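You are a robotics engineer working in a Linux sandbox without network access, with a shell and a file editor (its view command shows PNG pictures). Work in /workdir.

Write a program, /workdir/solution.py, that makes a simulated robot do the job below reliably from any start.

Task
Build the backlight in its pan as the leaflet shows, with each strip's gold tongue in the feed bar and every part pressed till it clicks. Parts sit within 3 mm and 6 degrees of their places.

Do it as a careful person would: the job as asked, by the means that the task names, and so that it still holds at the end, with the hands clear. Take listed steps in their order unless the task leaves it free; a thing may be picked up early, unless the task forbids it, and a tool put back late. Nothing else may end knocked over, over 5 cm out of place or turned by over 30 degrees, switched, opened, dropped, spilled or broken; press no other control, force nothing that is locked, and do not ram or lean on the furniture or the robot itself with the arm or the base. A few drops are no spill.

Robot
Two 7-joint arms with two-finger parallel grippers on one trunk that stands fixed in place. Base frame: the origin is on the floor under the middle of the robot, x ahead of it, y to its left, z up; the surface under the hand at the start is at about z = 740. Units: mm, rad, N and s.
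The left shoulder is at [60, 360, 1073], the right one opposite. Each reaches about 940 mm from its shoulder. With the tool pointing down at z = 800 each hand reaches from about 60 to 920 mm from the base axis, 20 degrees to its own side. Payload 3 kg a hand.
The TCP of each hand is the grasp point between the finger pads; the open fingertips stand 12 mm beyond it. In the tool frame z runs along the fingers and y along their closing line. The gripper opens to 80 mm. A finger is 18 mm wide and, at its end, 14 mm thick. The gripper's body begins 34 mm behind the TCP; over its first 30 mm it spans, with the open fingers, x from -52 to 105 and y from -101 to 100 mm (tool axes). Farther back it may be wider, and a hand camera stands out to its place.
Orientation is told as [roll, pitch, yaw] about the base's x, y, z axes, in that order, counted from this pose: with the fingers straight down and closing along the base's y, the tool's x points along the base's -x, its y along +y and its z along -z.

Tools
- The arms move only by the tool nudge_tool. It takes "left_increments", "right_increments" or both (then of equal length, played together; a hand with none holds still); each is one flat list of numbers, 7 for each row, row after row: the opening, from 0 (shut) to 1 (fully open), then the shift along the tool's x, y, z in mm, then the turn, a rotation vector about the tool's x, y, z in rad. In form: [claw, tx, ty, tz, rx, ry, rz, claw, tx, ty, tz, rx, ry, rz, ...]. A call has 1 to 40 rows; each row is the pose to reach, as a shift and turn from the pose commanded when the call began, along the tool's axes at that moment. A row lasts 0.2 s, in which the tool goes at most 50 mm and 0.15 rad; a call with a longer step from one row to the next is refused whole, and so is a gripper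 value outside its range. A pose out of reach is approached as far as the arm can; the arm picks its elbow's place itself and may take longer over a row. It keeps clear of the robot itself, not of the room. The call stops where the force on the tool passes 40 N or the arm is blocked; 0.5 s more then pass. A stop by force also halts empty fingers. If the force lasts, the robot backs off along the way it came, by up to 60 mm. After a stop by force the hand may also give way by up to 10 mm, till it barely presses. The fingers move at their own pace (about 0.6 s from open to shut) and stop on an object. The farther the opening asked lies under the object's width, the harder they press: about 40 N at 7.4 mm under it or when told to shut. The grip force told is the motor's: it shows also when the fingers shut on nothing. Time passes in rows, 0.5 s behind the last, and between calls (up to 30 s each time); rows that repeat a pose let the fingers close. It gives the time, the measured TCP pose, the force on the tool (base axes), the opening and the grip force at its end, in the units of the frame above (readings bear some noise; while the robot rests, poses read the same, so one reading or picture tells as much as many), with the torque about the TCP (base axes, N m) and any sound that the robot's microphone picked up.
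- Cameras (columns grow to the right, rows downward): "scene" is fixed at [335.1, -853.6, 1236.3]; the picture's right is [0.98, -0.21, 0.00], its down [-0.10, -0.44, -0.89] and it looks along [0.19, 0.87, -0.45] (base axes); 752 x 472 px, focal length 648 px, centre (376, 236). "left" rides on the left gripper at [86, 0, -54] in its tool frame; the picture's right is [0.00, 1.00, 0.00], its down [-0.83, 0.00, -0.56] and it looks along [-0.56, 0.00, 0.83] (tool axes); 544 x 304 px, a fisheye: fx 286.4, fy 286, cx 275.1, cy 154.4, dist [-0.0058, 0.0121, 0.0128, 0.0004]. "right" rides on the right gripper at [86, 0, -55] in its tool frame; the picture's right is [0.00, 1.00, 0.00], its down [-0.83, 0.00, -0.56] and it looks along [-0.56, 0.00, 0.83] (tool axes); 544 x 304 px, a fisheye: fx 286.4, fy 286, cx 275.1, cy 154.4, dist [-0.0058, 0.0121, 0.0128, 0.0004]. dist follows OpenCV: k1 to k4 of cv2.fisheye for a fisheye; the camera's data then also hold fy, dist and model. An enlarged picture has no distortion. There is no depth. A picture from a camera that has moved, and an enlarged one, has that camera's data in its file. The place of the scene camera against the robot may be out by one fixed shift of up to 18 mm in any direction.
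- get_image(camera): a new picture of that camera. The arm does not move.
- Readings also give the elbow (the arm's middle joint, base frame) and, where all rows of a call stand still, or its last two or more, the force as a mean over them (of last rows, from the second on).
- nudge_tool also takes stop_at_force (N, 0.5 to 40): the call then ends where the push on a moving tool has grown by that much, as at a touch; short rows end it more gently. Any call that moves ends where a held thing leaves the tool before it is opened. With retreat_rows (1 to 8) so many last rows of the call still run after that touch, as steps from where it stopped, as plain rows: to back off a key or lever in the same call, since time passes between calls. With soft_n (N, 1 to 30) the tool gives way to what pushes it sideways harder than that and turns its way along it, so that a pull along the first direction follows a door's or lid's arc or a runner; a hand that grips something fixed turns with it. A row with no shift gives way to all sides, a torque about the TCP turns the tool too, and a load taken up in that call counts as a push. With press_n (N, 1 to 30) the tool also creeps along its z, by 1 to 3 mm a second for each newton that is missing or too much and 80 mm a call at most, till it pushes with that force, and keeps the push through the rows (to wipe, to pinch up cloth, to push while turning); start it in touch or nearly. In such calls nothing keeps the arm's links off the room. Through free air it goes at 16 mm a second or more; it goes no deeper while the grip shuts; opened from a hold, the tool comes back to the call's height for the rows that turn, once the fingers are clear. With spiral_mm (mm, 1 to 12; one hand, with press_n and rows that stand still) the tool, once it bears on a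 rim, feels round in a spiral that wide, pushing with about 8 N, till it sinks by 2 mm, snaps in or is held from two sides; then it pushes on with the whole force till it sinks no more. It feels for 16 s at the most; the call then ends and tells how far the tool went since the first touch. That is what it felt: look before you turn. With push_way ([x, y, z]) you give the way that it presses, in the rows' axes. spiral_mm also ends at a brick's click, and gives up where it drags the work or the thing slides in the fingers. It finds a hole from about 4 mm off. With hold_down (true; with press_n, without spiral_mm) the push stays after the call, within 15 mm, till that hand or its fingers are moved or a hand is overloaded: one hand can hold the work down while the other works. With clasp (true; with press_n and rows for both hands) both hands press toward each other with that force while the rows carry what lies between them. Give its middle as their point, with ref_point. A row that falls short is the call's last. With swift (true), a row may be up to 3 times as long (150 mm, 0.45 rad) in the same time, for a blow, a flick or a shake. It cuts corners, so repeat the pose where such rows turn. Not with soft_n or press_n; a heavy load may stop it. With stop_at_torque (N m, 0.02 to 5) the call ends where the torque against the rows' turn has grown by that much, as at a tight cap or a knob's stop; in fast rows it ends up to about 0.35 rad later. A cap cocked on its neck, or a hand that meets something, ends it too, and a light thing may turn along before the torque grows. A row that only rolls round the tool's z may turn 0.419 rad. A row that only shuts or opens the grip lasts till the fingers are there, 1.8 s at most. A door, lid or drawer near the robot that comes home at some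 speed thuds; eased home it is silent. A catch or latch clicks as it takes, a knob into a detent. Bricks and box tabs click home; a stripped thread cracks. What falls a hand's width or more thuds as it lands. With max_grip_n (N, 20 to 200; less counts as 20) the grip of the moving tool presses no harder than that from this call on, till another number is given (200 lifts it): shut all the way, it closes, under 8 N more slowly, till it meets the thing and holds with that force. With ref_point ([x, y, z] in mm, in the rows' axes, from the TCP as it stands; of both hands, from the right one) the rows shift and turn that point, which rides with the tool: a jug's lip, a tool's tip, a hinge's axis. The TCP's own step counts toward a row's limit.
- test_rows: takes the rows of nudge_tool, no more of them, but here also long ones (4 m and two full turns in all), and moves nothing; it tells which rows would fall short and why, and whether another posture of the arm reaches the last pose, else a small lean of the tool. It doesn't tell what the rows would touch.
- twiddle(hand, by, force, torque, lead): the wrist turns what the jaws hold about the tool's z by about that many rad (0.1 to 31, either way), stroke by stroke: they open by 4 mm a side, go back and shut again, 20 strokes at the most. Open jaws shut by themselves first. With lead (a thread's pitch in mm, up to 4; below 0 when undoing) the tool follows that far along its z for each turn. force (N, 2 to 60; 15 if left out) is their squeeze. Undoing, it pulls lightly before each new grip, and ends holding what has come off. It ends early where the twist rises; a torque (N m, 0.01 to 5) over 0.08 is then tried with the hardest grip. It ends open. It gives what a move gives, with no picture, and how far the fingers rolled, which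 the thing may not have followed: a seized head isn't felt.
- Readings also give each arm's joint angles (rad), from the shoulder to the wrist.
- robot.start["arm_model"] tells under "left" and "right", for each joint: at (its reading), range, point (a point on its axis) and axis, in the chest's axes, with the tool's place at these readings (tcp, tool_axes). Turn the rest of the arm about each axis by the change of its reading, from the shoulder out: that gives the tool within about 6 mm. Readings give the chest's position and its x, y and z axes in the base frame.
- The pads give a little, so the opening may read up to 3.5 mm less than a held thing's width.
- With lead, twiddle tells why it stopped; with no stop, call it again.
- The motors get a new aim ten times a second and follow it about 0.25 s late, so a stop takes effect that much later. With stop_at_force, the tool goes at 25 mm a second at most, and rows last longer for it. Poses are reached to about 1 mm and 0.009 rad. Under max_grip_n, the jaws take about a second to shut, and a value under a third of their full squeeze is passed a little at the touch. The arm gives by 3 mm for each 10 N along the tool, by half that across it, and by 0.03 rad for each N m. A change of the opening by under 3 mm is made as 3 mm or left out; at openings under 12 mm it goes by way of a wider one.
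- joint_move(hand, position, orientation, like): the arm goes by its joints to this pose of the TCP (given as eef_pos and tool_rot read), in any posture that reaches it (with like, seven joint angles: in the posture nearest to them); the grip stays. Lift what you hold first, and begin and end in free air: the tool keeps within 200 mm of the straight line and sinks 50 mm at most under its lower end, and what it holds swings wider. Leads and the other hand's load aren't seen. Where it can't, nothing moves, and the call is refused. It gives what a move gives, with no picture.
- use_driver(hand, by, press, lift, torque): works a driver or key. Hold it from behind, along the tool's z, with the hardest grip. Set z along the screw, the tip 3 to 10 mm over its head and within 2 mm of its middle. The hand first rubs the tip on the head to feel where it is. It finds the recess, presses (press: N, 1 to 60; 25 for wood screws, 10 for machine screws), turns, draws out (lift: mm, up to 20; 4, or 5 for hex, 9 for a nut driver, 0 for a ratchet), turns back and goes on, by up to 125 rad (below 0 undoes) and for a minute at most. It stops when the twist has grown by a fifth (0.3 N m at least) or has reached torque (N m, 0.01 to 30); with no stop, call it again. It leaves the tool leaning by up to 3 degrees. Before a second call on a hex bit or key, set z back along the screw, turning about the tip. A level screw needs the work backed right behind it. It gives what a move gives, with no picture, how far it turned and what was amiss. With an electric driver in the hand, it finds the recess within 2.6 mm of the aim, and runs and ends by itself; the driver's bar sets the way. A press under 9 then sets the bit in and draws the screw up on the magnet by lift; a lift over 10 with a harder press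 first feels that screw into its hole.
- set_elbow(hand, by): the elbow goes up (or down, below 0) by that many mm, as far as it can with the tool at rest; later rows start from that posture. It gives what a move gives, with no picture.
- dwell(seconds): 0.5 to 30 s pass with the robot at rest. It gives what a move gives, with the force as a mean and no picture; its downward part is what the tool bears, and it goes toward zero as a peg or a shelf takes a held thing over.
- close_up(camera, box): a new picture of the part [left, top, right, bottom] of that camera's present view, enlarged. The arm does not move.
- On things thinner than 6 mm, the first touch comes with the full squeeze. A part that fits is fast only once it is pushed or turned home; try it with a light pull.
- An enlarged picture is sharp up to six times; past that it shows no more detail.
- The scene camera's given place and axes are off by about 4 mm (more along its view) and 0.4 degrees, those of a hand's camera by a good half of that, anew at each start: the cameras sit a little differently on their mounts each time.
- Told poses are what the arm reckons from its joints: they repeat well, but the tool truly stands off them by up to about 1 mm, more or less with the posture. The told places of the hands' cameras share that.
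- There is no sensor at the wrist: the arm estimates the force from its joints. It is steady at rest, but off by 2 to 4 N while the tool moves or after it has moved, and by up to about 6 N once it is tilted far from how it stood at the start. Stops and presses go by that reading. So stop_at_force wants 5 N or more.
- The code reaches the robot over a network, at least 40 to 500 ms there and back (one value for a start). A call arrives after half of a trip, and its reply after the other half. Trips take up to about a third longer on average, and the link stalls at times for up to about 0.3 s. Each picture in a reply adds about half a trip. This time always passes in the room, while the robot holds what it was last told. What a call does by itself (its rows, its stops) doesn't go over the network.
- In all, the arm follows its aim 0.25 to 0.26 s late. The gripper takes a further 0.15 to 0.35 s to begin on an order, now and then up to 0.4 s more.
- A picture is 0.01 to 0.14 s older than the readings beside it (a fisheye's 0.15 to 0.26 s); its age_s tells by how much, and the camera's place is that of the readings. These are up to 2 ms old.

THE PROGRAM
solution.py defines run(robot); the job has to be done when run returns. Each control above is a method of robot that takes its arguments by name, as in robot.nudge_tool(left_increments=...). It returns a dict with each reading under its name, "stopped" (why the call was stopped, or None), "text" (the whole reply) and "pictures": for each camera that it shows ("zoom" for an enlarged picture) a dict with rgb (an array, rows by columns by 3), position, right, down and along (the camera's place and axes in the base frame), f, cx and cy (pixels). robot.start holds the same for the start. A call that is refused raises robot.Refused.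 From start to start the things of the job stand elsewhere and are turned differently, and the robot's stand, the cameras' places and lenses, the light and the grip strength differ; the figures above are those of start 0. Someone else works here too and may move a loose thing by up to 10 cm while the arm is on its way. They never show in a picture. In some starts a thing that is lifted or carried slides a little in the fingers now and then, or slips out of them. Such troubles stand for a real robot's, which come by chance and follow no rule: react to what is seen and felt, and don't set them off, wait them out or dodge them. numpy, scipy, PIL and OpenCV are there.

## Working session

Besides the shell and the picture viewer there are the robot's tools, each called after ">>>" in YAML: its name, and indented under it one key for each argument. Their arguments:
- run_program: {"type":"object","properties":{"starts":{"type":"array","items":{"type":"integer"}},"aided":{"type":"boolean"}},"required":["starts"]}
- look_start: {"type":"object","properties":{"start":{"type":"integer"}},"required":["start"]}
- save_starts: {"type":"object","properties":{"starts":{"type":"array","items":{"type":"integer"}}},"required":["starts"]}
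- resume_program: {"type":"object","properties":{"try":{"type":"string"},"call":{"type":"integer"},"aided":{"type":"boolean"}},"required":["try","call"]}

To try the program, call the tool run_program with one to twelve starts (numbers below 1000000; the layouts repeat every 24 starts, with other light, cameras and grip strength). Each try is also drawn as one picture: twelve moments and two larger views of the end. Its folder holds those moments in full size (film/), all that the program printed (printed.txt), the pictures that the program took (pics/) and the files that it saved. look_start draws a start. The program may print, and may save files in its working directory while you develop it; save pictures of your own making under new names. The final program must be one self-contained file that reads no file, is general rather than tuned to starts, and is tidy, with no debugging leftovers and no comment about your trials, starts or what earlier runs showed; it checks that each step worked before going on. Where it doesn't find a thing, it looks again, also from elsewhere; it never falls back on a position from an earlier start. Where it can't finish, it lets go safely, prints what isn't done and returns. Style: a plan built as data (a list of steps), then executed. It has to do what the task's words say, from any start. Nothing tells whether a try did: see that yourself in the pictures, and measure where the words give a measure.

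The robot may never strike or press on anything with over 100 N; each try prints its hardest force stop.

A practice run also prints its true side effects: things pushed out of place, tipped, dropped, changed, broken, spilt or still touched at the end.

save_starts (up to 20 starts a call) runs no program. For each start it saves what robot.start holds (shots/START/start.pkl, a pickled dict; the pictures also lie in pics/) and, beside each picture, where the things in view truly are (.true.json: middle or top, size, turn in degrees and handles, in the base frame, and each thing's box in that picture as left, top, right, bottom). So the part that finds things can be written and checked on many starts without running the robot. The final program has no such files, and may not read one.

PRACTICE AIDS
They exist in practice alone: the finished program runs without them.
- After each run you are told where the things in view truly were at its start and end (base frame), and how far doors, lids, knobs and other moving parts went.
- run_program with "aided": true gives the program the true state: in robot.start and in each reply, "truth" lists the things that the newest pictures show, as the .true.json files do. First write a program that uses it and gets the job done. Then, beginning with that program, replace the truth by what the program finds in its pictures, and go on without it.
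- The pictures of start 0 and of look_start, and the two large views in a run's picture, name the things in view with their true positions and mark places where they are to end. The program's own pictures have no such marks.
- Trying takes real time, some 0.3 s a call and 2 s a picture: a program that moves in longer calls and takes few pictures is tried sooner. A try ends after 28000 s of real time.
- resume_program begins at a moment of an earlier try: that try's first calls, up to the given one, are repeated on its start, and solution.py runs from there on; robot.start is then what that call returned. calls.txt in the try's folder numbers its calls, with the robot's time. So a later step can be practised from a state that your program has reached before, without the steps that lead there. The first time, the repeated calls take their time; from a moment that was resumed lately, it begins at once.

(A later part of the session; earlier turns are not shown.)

>>> resume_program:
  try: "062_start349"
  call: 302

```text
start 349: the program crashed; ended at 717 s after 69 calls; force stops 0; side effects: bl board is still touched; picture: runs/063_start349/film.png
truly, at the start (base frame, mm): green feed bar middle [519.0, 40.0, 769.0], turned 0.0 degrees; short light strip middle [689.0, 104.0, 768.0], turned 0.0 degrees; short light strip middle [689.0, 150.0, 768.0], turned 180.0 degrees; short light strip middle [689.0, 196.0, 768.0], turned 0.0 degrees; short light strip middle [689.0, -284.0, 768.0], turned 180.0 degrees; white support pin middle [543.0, -339.0, 763.0], turned 23.0 degrees; white support pin middle [543.0, -149.0, 763.0], turned 107.0 degrees; white support pin middle [554.0, -375.0, 763.0], turned -3.0 degrees; white support pin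 middle [514.0, -92.0, 763.0], turned 95.0 degrees; white support pin middle [469.0, -316.0, 746.0], turned -147.0 degrees; black end rail middle [687.0, -332.0, 758.0], turned -90.0 degrees; black end rail middle [687.0, -378.0, 758.0], turned -90.0 degrees; blue screen spray middle [522.0, -440.0, 795.0], turned -90.0 degrees; green polish jar middle [522.0, 262.0, 769.0], turned -90.0 degrees; red screen brush middle [518.0, 322.0, 785.0], turned -90.0 degrees; backlight pan middle [685.0, -90.0, 765.0], turned -90.0 degrees
truly, at the end (base frame, mm): green feed bar middle [685.0, 36.0, 765.0], turned 90.0 degrees; short light strip middle [613.0, -92.0, 768.0], turned -90.0 degrees; short light strip middle [661.0, -92.0, 768.0], turned -90.0 degrees; short light strip middle [709.0, -92.0, 768.0], turned -90.0 degrees; short light strip middle [757.0, -92.0, 768.0], turned -90.0 degrees; white support pin middle [733.0, -175.0, 768.0], turned -7.0 degrees; white support pin middle [733.0, -15.0, 768.0], turned 106.0 degrees; white support pin middle [637.0, -15.0, 768.0], turned -33.0 degrees; white support pin middle [685.0, -95.0, 768.0], turned 49.0 degrees; white support pin middle [474.0, -315.0, 746.0], turned -141.0 degrees; black end rail middle [687.0, -332.0, 758.0], turned -90.0 degrees; black end rail middle [687.0, -378.0, 758.0], turned -90.0 degrees; blue screen spray middle [522.0, -440.0, 795.0], turned -90.0 degrees; yellow swab tube middle [518.0, -498.0, 780.0], turned -90.0 degrees; purple screen cloth middle [663.0, -500.0, 759.0], its own corners [[595.0, -409.0, 759.0], [668.0, -492.0, 741.0], [716.0, -546.0, 741.0], [691.0, -397.0, 740.0]], 24% lying open; backlight pan middle [685.0, -90.0, 765.0], turned -90.0 degrees
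width 14.6
width 15.0
width 14.7
Traceback (most recent call last):
  File "solution.py", line 1782, in run
    t = time.time(); _run(Counting(robot)); _print('seated', len(B[0].seated), 'real', round(time.time() - t), 'cpu', round(time.process_time()))
                     ~~~~^^^^^^^^^^^^^^^^^
  File "solution.py", line 1795, in _run
    main(job)
    ~~~~^^^^^
  File "solution.py", line 1806, in main
    job.reach_round(carry); arm = carry.arm
    ~~~~~~~~~~~~~~~^^^^^^^
  File "solution.py", line 1387, in reach_round
    raise Trouble(f"the fingers met something on their way down to the {kind.name}")
<run_path>.Trouble: the fingers met something on their way down to the support pin
```

```bash
cd /workdir; cp final_048.py solution.py; grep -E "CASE|  pin |PRINT|rel|EVENT|  at " runs/063_start349/log.txt | cut -c1-100
```

```text
[v0 c3] CASE 0 0 0
[v2 c8]   pin [-216.21 -224.63   -5.5 ] [-0.56  0.83  0.  ] 0.93
[v2 c9] rel 45.0 [ 4.5  0.  -6.7]
[v3 c18]   at [0.19 0.58 0.29 5.   4.   0.61]
[v3 c19] PRINT width 14.6
[v3 c21] CASE -1 -1 0.05
[v5 c26]   pin [-215.71 -224.01   -5.5 ] [-0.72  0.69  0.  ] 0.94
[v5 c27] rel 45.0 [ 4.5  0.  -6.7]
[v6 c37]   at [ 0.01 -0.16  0.36  3.    0.01  4.46]
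[v6 c38] PRINT width 15.0
[v6 c40] CASE -1 1 0.05
[v8 c45]   pin [-211.7  -225.16   -5.5 ] [-0.66  0.75  0.  ] 0.96
[v8 c46] rel 45.0 [ 4.5  0.  -6.7]
[v9 c55]   at [ 1.02 -0.07  0.45  0.01  9.   -2.59]
[v9 c56] PRINT width 14.7
[v9 c58] CASE 1 -1.2 -0.05
[v11 c63]   pin [-211.23 -224.1    -5.5 ] [-0.63  0.78  0.  ] 0.97
[v11 c64] rel 45.0 [ 4.5  0.  -6.7]
[v12 c69]   at [ 0.26  0.11 11.21 -2.    4.    1.45]
```

```bash
cd /workdir && ls && cat final.sh && cat build.sh && wc src/*.py
```

```text
L.sh
S.sh
__pycache__
base.py
build.sh
cal.pkl
cal0.py
cr.py
ctx.sh
dev.py
dims.py
e1.py
e10.py
e2.py
e3.py
e4.py
e5.py
e6.py
e7.py
e8.py
e9.py
ed.py
ff.py
final.sh
final_031.py
final_040.py
final_047.py
final_048.py
lg.sh
mkres.py
mkslow.py
nm.py
o1.txt
o2.txt
p1.py
p2.py
p3.py
p4.py
p5.py
p6.py
p_survey.py
pics
q.py
rails.sh
runs
sh.py
shots
shp.py
solution.py
src
src_014
src_016
src_017
src_018
src_022
src_030
src_034
src_039
src_040
src_047
src_048
src_053
src_061
st2.py
st3.py
st4.py
st5.py
st6.py
st7.pkl
st7.py
st8.pkl
st8.py
st9.py
start0
stats.py
sweep.py
t1.py
t10.py
t11.py
t12.py
t13.py
t14.py
t15.py
t16.py
t17.py
t18.py
t19.py
t2.py
t20.py
t21.py
t22.py
t23.py
t24.py
t25.py
t26.py
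t27.py
t28.py
t29.py
t3.py
t30.py
t31.py
t32.py
t33.py
t34.py
t36.py
t37.py
t38.py
t4.py
t5.py
t6.py
t7.py
t8.py
t9.py
tt.py
vis.py
x_askew.py
x_chan.py
x_drop.py
x_drop2.py
x_drop3.py
x_edge.py
x_flip.py
x_ledge.py
x_pins.py
x_post.py
x_probe.py
x_rails.py
x_res.py
zs.py
#!/bin/bash
cd /workdir
cat src/[a-y]_*.py | grep -vE '^\s*(LOG|DEBUG)\(' > solution.py
python - <<'P'
import ast,re
s=open('solution.py').read()
s=re.sub(r'\n+(# -{20,})',r'\n\n\n\1',s); s=re.sub(r'\n+def run\(',r'\n\n\ndef run(',s).rstrip()+'\n'
open('solution.py','w').write(s)
t=ast.parse(s)
for i,l in enumerate(s.split('\n'),1):
    if len(l)>120: print('long',i,len(l),l.strip()[:60])
names={n.name for n in ast.walk(t) if isinstance(n,(ast.FunctionDef,ast.ClassDef))}|{n.id for n in ast.walk(t) if isinstance(n,ast.Name) and isinstance(n.ctx,ast.Store)}|{n.attr for n in ast.walk(t) if isinstance(n,ast.Attribute) and isinstance(n.ctx,ast.Store)}
used={n.id for n in ast.walk(t) if isinstance(n,ast.Name) and isinstance(n.ctx,ast.Load)}|{n.attr for n in ast.walk(t) if isinstance(n,ast.Attribute) and isinstance(n.ctx,ast.Load)}
print('unused',names-used-{'_','run','__init__','__str__'})
for f in ast.walk(t):
    if isinstance(f,ast.FunctionDef):
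        st={n.id for n in ast.walk(f) if isinstance(n,ast.Name) and isinstance(n.ctx,ast.Store)}|{a.arg for a in f.args.args}
        ld={n.id for n in ast.walk(f) if isinstance(n,ast.Name) and isinstance(n.ctx,ast.Load)}
        if st-ld-{'_','self'}: print(f.name,st-ld-{'_','self'})
print(len(s.split('\n')),'lines')
P
#!/bin/bash
# ./build.sh [extra.py]  -> development build
cd /workdir; cat src/[a-y]_*.py src/z_dev.py $1 > solution.py; python3 -m py_compile solution.py
   98   370  2690 src/a_geom.py
  280  1733 11728 src/b_models.py
  155   946  7874 src/c_view.py
  262  1772 13061 src/d_find.py
  163  1010  8660 src/e_arm.py
  190  1155  9410 src/f_bench.py
  593  3700 30046 src/g_job.py
    5    26   218 src/h_run.py
   39   218  1843 src/z_dev.py
 1785 10930 85530 total
```

```bash
cd /workdir && ./final.sh && cp solution.py final_064.py && sed -n 1,545p solution.py
```

```text
unused set()
1726 lines
"""Builds the backlight in its pan: feed bar, four light strips, five support pins, two end rails.

Each hand first calibrates its camera on its own finger pads and on the pan. Then, for each step
of the plan, a part is found, gripped, measured in the fingers, set on its seat and pressed till
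its click is heard. Poses are 4 x 4 matrices; units are mm, rad and N.
"""
import copy
import functools
import itertools
from dataclasses import dataclass, replace

import cv2
import numpy as np
from numpy.linalg import inv, norm
from scipy import ndimage
from scipy.linalg import block_diag
from scipy.spatial import cKDTree
from scipy.spatial.transform import Rotation

PI = np.pi


# ---------------------------------------------------------------- geometry

def frame(xyz=(0, 0, 0), yaw=0.0, pitch=0.0, roll=0.0):
    pose = np.eye(4)
    pose[:3, :3] = Rotation.from_euler("xyz", [roll, pitch, yaw]).as_matrix()
    pose[:3, 3] = xyz
    return pose


def facing(place, target):
    """The frame at a place whose z points at a target."""
    ray = target - place
    return frame(place, np.arctan2(ray[1], ray[0]), np.arccos(ray[2] / norm(ray)))


def levelled(pose):
    """The frame with the place and the heading of a pose, but upright."""
    return frame(pose[:3, 3], angles(pose)[0])


def twist(six):
    """The pose made of a shift and a rotation vector."""
    pose = np.eye(4)
    pose[:3, :3] = cv2.Rodrigues(np.array(six[3:], float))[0]
    pose[:3, 3] = six[:3]
    return pose


def turn_of(pose):
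    return Rotation.from_matrix(pose[:3, :3]).as_rotvec()


def angles(pose):
    """Yaw, pitch and roll of a pose."""
    return np.array([np.arctan2(pose[1, 0], pose[0, 0]), -np.arcsin(np.clip(pose[2, 0], -1, 1)),
                     np.arctan2(pose[2, 1], pose[2, 2])])


def apply(pose, points):
    return np.asarray(points, float) @ pose[:3, :3].T + pose[:3, 3]


def shifted(pose, by):
    pose = pose.copy()
    pose[:3, 3] += by
    return pose


def raised(pose, by):
    return shifted(pose, (0, 0, by))


def is_upright(pose):
    return pose[2, 2] > 0.95


def wrap(angle):
    return (angle + PI) % (2 * PI) - PI


def box(xs, ys, zs):
    """The corners of a box."""
    return np.array(list(itertools.product(xs, ys, zs)), float)


def lathe(profile, x=0.0, y=0.0):
    """Points of an upright round solid with the given (radius, height) profile."""
    turn = np.arange(24) * PI / 12
    return np.vstack([np.c_[x + r * np.cos(turn), y + r * np.sin(turn), np.full(24, z)] for r, z in profile])


def block(xs, ys, zs, step=2.5):
    """Points that fill a box."""
    return box(*(np.linspace(a, b, int(np.ceil((b - a) / step)) + 1) for a, b in (xs, ys, zs)))


# ---------------------------------------------------------------- what things look like

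def brighter(fall):
    return fall.mean(-1)


def darker(fall):
    return -fall.mean(-1)


def redder(fall):
    return fall[..., 0]


def paler(fall):
    return fall[..., ::2].mean(-1)


def yellower(fall):
    return fall[..., :2].mean(-1) - fall[..., 2]


def greener(fall):
    return fall[..., 1] - fall[..., 0]


def blacker(fall):
    return np.maximum(-1.5 * greener(fall), 0.5 * darker(fall))


def unlike(fall):
    return norm(fall, axis=-1) / np.sqrt(3)


@dataclass(eq=False)
class Patch:
    """Convex solids with one outline; `cue` rates a change of colour from its outside to its inside."""
    solids: list
    cue: callable
    spacing: float = 1.0
    only: callable = None
    on_hand: bool = False


# The hand's frame: origin at the TCP, z up along the fingers, y their closing line, the camera at -x.
FINGERTIP = 12.2
CAMERA_AT = np.array([-86.0, 0.0, 54.0])
PAD = [-8.8, 9.5, -9.6, 5.0]


def gripper_boxes(opening, stroke=0):
    """Boxes round the fingertips, as they close by `stroke`, the fingers, body, rear box, camera, bracket and wrist."""
    gap, inner = opening / 2, (opening - stroke) / 2
    return [((-9, 9), (inner, gap + 15), (-FINGERTIP, 9)), ((-9, 9), (-gap - 15, -inner), (-FINGERTIP, 9)),
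            ((-11, 11), (gap, gap + 27), (7, 40)), ((-11, 11), (-gap - 27, -gap), (7, 40)),
            ((-22, 22), (-102, 102), (34, 60)), ((-32, 32), (-104, 104), (60, 130)),
            ((30, 53), (-28, 28), (56, 115)), ((-112, -70), (-15, 15), (44, 90)),
            ((-85, -30), (-8, 8), (66, 115)), ((-55, 55), (-90, 90), (115, 280))]


def pad_shape(opening):
    """The outer and lower edges of the black pads, on the side that faces the camera."""
    gap = opening / 2
    faces = [box([PAD[0]], (side * gap, side * (gap + PAD[1])), (PAD[2], PAD[3])) for side in (1, -1)]
    return [Patch(faces, darker, 0.15, lambda p: (abs(p[:, 1]) > gap + 1) & (p[:, 2] < PAD[3] - 1), True)]


# The pan's frame: origin in the middle of its underside, y along its length toward the feed bar.
SOCKETS = np.array([(48, 75, 12), (48, -85, 12), (0, -5, 12), (-48, 75, 12), (-48, -85, 12)], float)
RIBS = (72, 24, -24, -72)


def socket_shape(sockets):
    return [Patch([lathe([(7.2, z)], x, y) for x, y, z in sockets], brighter),
            Patch([lathe([(3.95, z)], x, y) for x, y, z in sockets], darker, 0.6)]


RIM_SHAPE = [Patch([box((-97.8, 97.8), (s * 150.2, s * 152.8), [25.8]) for s in (1, -1)]
                   + [box((s * 95.2, s * 97.8), (-152.8, 152.8), [25.8]) for s in (1, -1)], brighter, 4)]


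def rib_shape(x):
    return [Patch([box((x - 4.65, x + 4.65), (-130.7, 99.7), [11.3])], brighter, 6)]


# The fixture in the pan's frame: a green mat with guides for the pan, rests for the long parts, cups that hold a pin
# upright, and the leaflets.
MAT_X, MAT_Y, MAT_THICKNESS = (-203, 151), (-310, 310), 12
TABLE_EDGE = -223
MAT_HEIGHT = 740 + MAT_THICKNESS
HOLDER_TOP = 10
HOLDERS = np.array([(-166, -35 - 46 * k, HOLDER_TOP) for k in range(5)], float)
FIXTURE_TOPS = np.vstack(
    [block((-98, 98), (y, y + 2.5), (26, 26), 4) for y in (-152.8, 150.3)]
    + [block((x, x + 2.5), (-153, 153), (26, 26), 4) for x in (-97.8, 95.3)]
    + [block((x - 4.7, x + 4.7), (-131, 100), (11.3, 11.3), 10) for x in RIBS]
    + [[(x, 68, 18.5), (x, -102, 18.5)] for x in RIBS]
    + [lathe([(7.3, z)], x, y)[::2] for x, y, z in (*SOCKETS, *HOLDERS)]
    + [block((x - 4, x + 4), ys, (12, 12), 8) for x in (72, -58) for ys in ((178, 300), (-210, -178))]
    + [block((-184, -148), (y - 4, y + 4), (12, 12), 8) for y in (75, 185)]
    + [block((-30, 30), (y, y), (8, 8), 8) for y in (163, -163)] + [block((-108, -108), (-60, 60), (8, 8), 8)]
    + [block((x, x), (-450, 450), (z, z), 6) for x, z in ((MAT_X[0], 0), (TABLE_EDGE, -MAT_THICKNESS))]
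    + [apply(frame((MAT_X[1], 0, 0), pitch=-0.944), block((0, 330), (-210, 530), (0, 0), 15))])


def in_pan(places):
    return (abs(places[..., :2]) < (98, 153)).all(-1)


def ground(places):
    """The height of the pan's floor, the mat, the table or the room's floor under places."""
    x, y = places[..., 0], places[..., 1]
    return np.select([in_pan(places), (x > MAT_X[0]) & (abs(y) < MAT_Y[1]), x > TABLE_EDGE],
                     [3, 0, -MAT_THICKNESS], -MAT_HEIGHT)


def within(u, v, us, vs):
    return (u >= us[0]) & (u <= us[1]) & (v >= vs[0]) & (v <= vs[1])


def paleness(rgb):
    return np.log(rgb.min(-1) + 15)


def greyness(rgb):
    """0 for the green of the mat, 1 for what has no green tint."""
    return np.clip(1 - (rgb[..., 1] - rgb[..., 0]) / (rgb[..., 1] + rgb[..., 0] + 10) / 0.16, 0, 1)


def blackness(rgb):
    return greyness(rgb) * np.clip((125 - rgb.max(-1)) / 65, 0, 1)


def greenness(rgb):
    return (rgb[..., 1] - rgb[..., 0]) / 50


def saturation(rgb):
    return np.ptp(rgb, axis=-1) / (rgb.max(-1) + 30)


@dataclass(eq=False)
class Kind:
    """A kind of part. Its frame has the origin under its middle, x along it and z up."""
    name: str
    solids: list
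    shape: list
    width: float
    grips: list
    press_at: tuple
    let_go_between: tuple  # heights above the seat between which its pegs, socket or wall guide it
    knobs: tuple = ()  # grips on a clip or a lens, which need no room beside the part
    turns: tuple = (0, PI)
    feature: callable = paleness
    pattern: callable = None
    face: Patch = None  # what shows only while it is the right way up
    held_shape: list = None  # its outline over the pan, where that tells more
    back: "Kind" = None  # what it looks like when it is overturned
    edgewise: "Kind" = None  # what it looks like and how it is taken when it stands on a long edge
    rolls: tuple = (0, 0.55, -0.55)  # by which it may be turned about its length with that look
    side_shape: list = None  # its outline when it lies on its side

    def bulk(self):
        return np.vstack([block(*zip(solid.min(0), solid.max(0)), 6) if len(solid) == 8 else solid[::2]
                          for solid in self.solids])


def grips(offsets, heights, yaws=(0, PI)):
    return [frame(yaw=yaw) @ frame((x, 0, z)) for x, z, yaw in itertools.product(offsets, heights, yaws)]


def knob_grips(places):
    return [frame((x, y, 2.3 + FINGERTIP), yaw) for x in places for y in (0, 3, -3) for yaw in (PI / 2, -PI / 2)]


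def edgewise(kind, places, shape):
    """A bar or strip on its edge is taken over a clip or lens, at one of the places along it."""
    middle = kind.bulk[:, 2].max() / 2
    return replace(kind, shape=shape, rolls=(1.8, -1.8), pattern=lambda u, v: kind.pattern(u, 2 * v),
                   grips=[frame((x, 0, middle), roll=roll) @ grip for x in places for roll in (PI / 2, -PI / 2)
                          for grip in grips((0,), (5.7, 8.7))])


OVERTURN = frame((0, 0, 1.6), roll=PI)  # lays the plate of a bar or a strip on its back
EDGEWISE_WIDTH = 10  # the fingers shut farther than this on a bar or a strip that stands on its edge

CLIPS = (-72, -24, 24, 72)
BAR_HOLES = [lathe([(2.55, 1.4)], x) for x in (-48, 48)]
BAR_PLATE = box((-88, 88), (-9, 9), (0, 1.6))
BAR_CLIPS = [box((x + a, x + b), (-8.1, 8.1), (1.6, top)) for x in CLIPS
             for a, b, top in ((-9.5, 9.5, 2.6), (-9.5, -7.4, 9.4), (7.4, 9.5, 9.4))]
BAR = Kind(
    "feed bar", [BAR_PLATE, *BAR_CLIPS],
    [Patch(BAR_CLIPS, redder, 2), Patch(BAR_HOLES + BAR_CLIPS, unlike, 0.7, lambda p: p[:, 2] < 1.5)],
    width=18, grips=grips((0, 24, -24, 48, -48, 72, -72), (7.2, 10.2, 11.7)), knobs=knob_grips(CLIPS),
    press_at=(0, 0, 1.6), let_go_between=(4.2, 5.9),
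    pattern=lambda u, v: within(u, v, (-96, 96), (-11, 11)) * np.where((abs(u % 48 - 24) < 10) & (abs(v) < 9), 1, -1),
    face=Patch(BAR_CLIPS, redder, 1, lambda p: abs(p[:, 1]) < 7))
BAR.held_shape = [*BAR.shape, Patch(BAR.solids, greener, 3, lambda p: (abs(p[:, :2]) > (87, 8.5)).any(1))]
BAR.back = replace(
    BAR, shape=[Patch([BAR_PLATE], greener, 3), Patch(BAR_HOLES, unlike, 0.7)], feature=greenness,
    pattern=lambda u, v: 2 * within(u, v, (-88, 88), (-9, 9)) - 1 * within(u, v, (-100, 100), (-16, 16)))
BAR.edgewise = edgewise(BAR, (16, -16, 32, -32, 64, -64, 80, -80), BAR.held_shape[::2])

LEDS, STRIP_HOLES = (95, 40.5, -14, -68.5, -123), (70, -100)
STRIP_PLATE, TONGUE = box((-134, 116), (-8, 8), (0, 1.6)), box((115, 134), (-6, 6), (0, 1.6))
LED_DISCS = Patch([lathe([(2.2, 7.6)], x) for x in LEDS], yellower, 0.7)
STRIP = Kind(
    "light strip", [STRIP_PLATE, TONGUE, *(lathe([(7.5, 1.6), (7.5, 5), (5, 7.6)], x) for x in LEDS)],
    [Patch([STRIP_PLATE], brighter, 6), Patch([lathe([(2.45, 0.9)], x) for x in STRIP_HOLES], darker, 0.7),
     LED_DISCS, Patch([STRIP_PLATE, TONGUE], redder, 1.5, lambda p: (p[:, 0] > 115.9) | (p[:, 0] < -133.9))],
    width=16, grips=grips(np.arange(-108, 109, 13.5), (5.2, 9.2, 11.7)), knobs=knob_grips(LEDS[:4]),
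    press_at=(14, 0, 1.6), let_go_between=(2.8, 5.2), turns=(0,), face=LED_DISCS,
    pattern=lambda u, v: 2 * within(u, v, (-134, 116), (-8, 8)) - 1 * within(u, v, (-146, 128), (-14, 14)))
STRIP.back = replace(STRIP, shape=[patch for patch in STRIP.shape if patch is not LED_DISCS])
STRIP.edgewise = edgewise(STRIP, LEDS, [Patch(STRIP.solids, paler, 6, lambda p: p[:, 2] < 1.7),
                                        Patch(STRIP.solids, paler, 1.2, lambda p: p[:, 2] > 2.2),
                                        Patch([TONGUE], yellower, 1.5, lambda p: p[:, 0] > 116.5)])


def rail_shape(body):
    return [Patch([body], blacker, 3, lambda p: abs(p[:, 0]) < 93.6),
            Patch([body], blacker, 0.7, lambda p: abs(p[:, 0]) > 93.6)]


RAIL_BODY = box((-94.1, 94.1), (-6.85, 6.85), (0, 12))
RAIL = Kind(
    "end rail", [RAIL_BODY], rail_shape(RAIL_BODY), side_shape=rail_shape(box((-94.1, 94.1), (-5.8, 5.8), (0, 13.7))),
    width=13.7, grips=grips((-12, -40, -70, -87, 87), (14, 19)), press_at=(0, 0, 12), let_go_between=(-3, 2.5),
    feature=blackness,
    pattern=lambda u, v: 2 * within(u, v, (-95, 95), (-8, 8)) - 1 * within(u, v, (-110, 110), (-15, 15)))

ROUND = tuple(np.arange(24) * PI / 12)
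STEM = 7
PIN_SOLIDS = [lathe([(1.3, 0), (2.5, 2), (2.5, STEM)]), lathe([(6.5, STEM), (6.5, 16.5), (3, 18.5)]),
              lathe([(3, 18.5), (1.3, 22)])]
PIN_MIDDLE = frame((0, 0, 11.7))
PIN_RESTS = ((PI / 2, 6.5), (2.34, 8.2))  # tilt and height of the middle of a pin on its side or on its cone
PIN = Kind("support pin", PIN_SOLIDS, [Patch(PIN_SOLIDS, paler, 0.6)], width=13,
           grips=grips((0, 4, -4), (21.3,), ROUND), press_at=(0, 0, 22), let_go_between=(0, 2.6), turns=ROUND,
           held_shape=[Patch(PIN_SOLIDS, unlike, 0.6)])

HOLDER_SHAPE = [Patch([lathe([(7.5, -HOLDER_TOP), (7.5, -0.5), (7, 0)])], lambda fall: -greener(fall)),
                Patch([lathe([(3.9, 0)])], darker, 0.6)]


@dataclass(eq=False)
class Part:
    kind: Kind
    pose: np.ndarray
    inspected: bool = False

    @property
    def bulk(self):
        return apply(self.pose, self.kind.bulk)

    @property
    def fallen(self):
        return self.kind is PIN and not is_upright(self.pose)

    @property
    def cant(self):
        """By how much a long part is rolled off its underside, unless that is little."""
        roll = angles(self.pose)[2]
        return roll if abs(roll) > 0.2 and self.kind is not PIN else 0

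    @property
    def overturned(self):
        return self.kind.back is not None and self.pose[2, 2] < -0.5

    @property
    def on_edge(self):
        return self.kind.edgewise is not None and abs(self.pose[2, 2]) <= 0.5

    @property
    def look(self):
        return self.kind.edgewise if self.on_edge else self.kind.back if self.overturned else self.kind


# ---------------------------------------------------------------- pictures and outline fitting

class View:
    """An enlarged picture of a hand's camera, with the hand's pose at the time."""

    def __init__(self, picture, hand_pose, mount, opening, gain):
        self.rgb = picture["rgb"].astype(np.float32) * np.float32(gain)
        self.f = picture["f"]
        self.centre = np.array([picture["cx"], picture["cy"]]) - 0.5
        self.hand_pose, self.opening = hand_pose, opening
        self.camera = hand_pose @ mount
        self.clear = np.zeros(self.rgb.shape[:2], np.uint8)
        self.clear[3:-3, 3:-3] = 1
        self.hide(hand_pose, [box(*b) for b in gripper_boxes(opening)[:6]])

    def pixels(self, local):
        """Pixels of points given in the camera's frame."""
        return self.centre + self.f * local[..., :2] / np.maximum(local[..., 2:], 1.0)

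    def project(self, points):
        return self.pixels(apply(inv(self.camera), points))

    def hide(self, pose, solids):
        """Marks what these convex solids cover as not to be seen."""
        for solid in solids:
            grown = solid + np.sign(solid - solid.mean(0))
            hull = cv2.convexHull(np.clip(self.project(apply(pose, grown)), -3e4, 3e4).astype(np.int32))
            cv2.fillConvexPoly(self.clear, hull, 0)

    def shows(self, pixels):
        column = np.clip(np.rint(pixels[..., 0]), 0, self.clear.shape[1] - 1).astype(int)
        row = np.clip(np.rint(pixels[..., 1]), 0, self.clear.shape[0] - 1).astype(int)
        return self.clear[row, column] > 0

    def colours(self, pixels):
        return cv2.remap(self.rgb, pixels.astype(np.float32), None, cv2.INTER_LINEAR,
                         borderMode=cv2.BORDER_REPLICATE)

    def chart(self, grid):
        """The colours at a grid of points, and which of the points are in sight."""
        pixels = self.project(grid)
        return self.colours(pixels), self.shows(pixels)


def outline(view, to_camera, patch):
    """Points on the visible outline of a patch, with their outward normals in the picture."""
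    hulls = []
    for solid in patch.solids:
        local = apply(to_camera, solid)
        if local[:, 2].min() < 2:
            continue
        pixels = view.pixels(local)
        order = cv2.convexHull(pixels.astype(np.float32), returnPoints=False)[:, 0]
        order = np.r_[order, order[0]]
        sides = np.diff(pixels[order], axis=0)
        normals = sides[:, ::-1] * (1, -1) / (norm(sides, axis=1, keepdims=True) + 1e-9)
        hulls.append((solid[order], normals, (normals * pixels[order[:-1]]).sum(1)))
    points, outward = [np.zeros((0, 3))], [np.zeros((0, 2))]
    for corners, normals, _ in hulls:
        way = np.r_[0, np.cumsum(norm(np.diff(corners, axis=0), axis=1))]
        at = np.arange(patch.spacing / 2, way[-1], patch.spacing)
        points.append(np.column_stack([np.interp(at, way, c) for c in corners.T]))
        outward.append(normals[np.searchsorted(way, at) - 1])
    points, outward = np.vstack(points), np.vstack(outward)
    pixels = view.pixels(apply(to_camera, points))
    keep = (view.shows(pixels) | patch.on_hand) & (patch.only(points) if patch.only else True)
    for _, normals, offsets in hulls:
        keep &= ((pixels + 0.3 * outward) @ normals.T - offsets).max(1) > 0
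    return points[keep], outward[keep]


class Edges:
    """The edges that a picture has within `reach` mm of the outline of a shape."""

    def __init__(self, view, to_camera, shape, reach):
        lines = [outline(view, to_camera, patch) for patch in shape]
        self.view, self.cuts = view, np.cumsum([len(points) for points, _ in lines])[:-1]
        self.points, self.normals = (np.vstack(column) for column in zip(*lines))
        local = apply(to_camera, self.points)
        scale = view.f / local[:, 2]
        self.noise = np.hypot(0.3, 0.08 * scale)
        self.found, self.weight = view.pixels(local), np.zeros(len(local))
        if not len(local):
            return
        ticks = np.arange(-24, 25)
        step = np.maximum(reach * scale / 20, 0.4)
        colours = view.colours(self.found[:, None] + (step[:, None] * ticks)[..., None] * self.normals[:, None])
        fall = -ndimage.gaussian_filter1d(colours, 1.5, axis=1, order=1)
        contrast = np.vstack([patch.cue(part) for patch, part in zip(shape, np.split(fall, self.cuts))])
        span = np.maximum(reach * scale, 1.6) / step
        inner = contrast[:, 1:-1]
        peaks = (inner >= contrast[:, :-2]) & (inner > contrast[:, 2:]) & (abs(ticks[1:-1]) <= span[:, None])
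        merit = np.where(peaks, inner * (1 - 0.5 * (ticks[1:-1] / span[:, None]) ** 2), 0)
        rows, best = np.arange(len(local)), merit.argmax(1) + 1
        before, peak, after = (contrast[rows, best + k] for k in (-1, 0, 1))
        between = np.clip(0.5 * (after - before) / np.maximum(2 * peak - before - after, 1e-6), -0.5, 0.5)
        self.found = self.found + (step * (ticks[best] + between))[:, None] * self.normals
        strength = peak / (colours[rows, best].mean(1) + 25)
        self.weight = np.clip(strength / 0.012 - 0.5, 0, 1) * (merit.max(1) > 0)

    def misses(self, to_camera):
        """How far the outline lies from the edges, in units of their noise."""
        return ((self.view.pixels(apply(to_camera, self.points)) - self.found) * self.normals).sum(1) / self.noise

    def hits(self, to_camera):
        """For each patch, which points of its outline have an edge on them."""
        return np.split((self.weight > 0.3) & (abs(self.misses(to_camera)) < 3), self.cuts)


SWELL = 0.5  # pixels by which blur and glare make a patch look larger or smaller


def adjust(sightings, spread, reaches):
    """Finds the small parameters that lay outlines on edges.

    `sightings(x)` lists (view, pose in the camera's frame, shape); `spread` is how large each
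    parameter is expected to be. Gives the parameters and the share of the outlines that lies on edges.
    """
    spread = np.array(spread, float)
    x = np.zeros(len(spread))
    for reach in reaches:
        edges = [Edges(*sighting, reach) for sighting in sightings(x * spread)]
        weight = np.hstack([e.weight for e in edges])

        def misses(at):
            return np.hstack([e.misses(s[1]) for e, s in zip(edges, sightings(at * spread))])

        miss = misses(x)
        slope = np.column_stack([(misses(x + 1e-3 * unit) - miss) / 1e-3 for unit in np.eye(len(x))])
        swell = block_diag(*(part[:, None] for e in edges for part in np.split(SWELL / e.noise, e.cuts)))
        slope, start = np.hstack([slope, swell]), np.r_[x, np.zeros(swell.shape[1])]
        change = np.zeros(len(start))
        for tolerance in np.geomspace(max(6 * reach, 2), max(reach, 1.5), 8):
            trust = 0.1 * weight / (1 + ((miss + slope @ change) / tolerance) ** 2) ** 2
            weighted = slope.T * trust
            change = -np.linalg.solve(weighted @ slope + np.eye(len(start)), weighted @ miss + start)
        x = x + change[:len(x)]
    tally = {}
    for edge, (_, pose, shape) in zip(edges, sightings(x * spread)):
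        for patch, hits in zip(shape, edge.hits(pose)):
            tally.setdefault(patch, []).extend(hits)
    return x * spread, np.mean([np.mean(hits) for hits in tally.values() if len(hits) >= 10] or [0])


def fit(shape, pose, views, spread, reaches=(3, 2, 1, 0.6), about=None):
    """Refines the pose of a shape; gives it with the share of its outline that lies on edges.

    `spread` holds the expected shifts and turns, in the frame `about` or else in the shape's own.
    """
    about = pose if about is None else about
    starts, rest = [inv(view.camera) @ about for view in views], inv(about) @ pose
    x, share = adjust(lambda x: [(v, s @ twist(x) @ rest, shape) for v, s in zip(views, starts)], spread, reaches)
    return about @ twist(x) @ rest, share


# ---------------------------------------------------------------- finding things

def level(pose, xs, ys, z, step):
    """A grid of points at one height of a frame."""
    x, y = np.meshgrid(np.arange(*xs, step), np.arange(*ys, step), indexing="ij")
    return apply(pose, np.dstack([x, y, np.full(x.shape, z)]))


def chart(views, grid, feature):
    """A feature of colour over a grid; near and steep views count most."""
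    total, weights = 0, 0
    for view in views:
```

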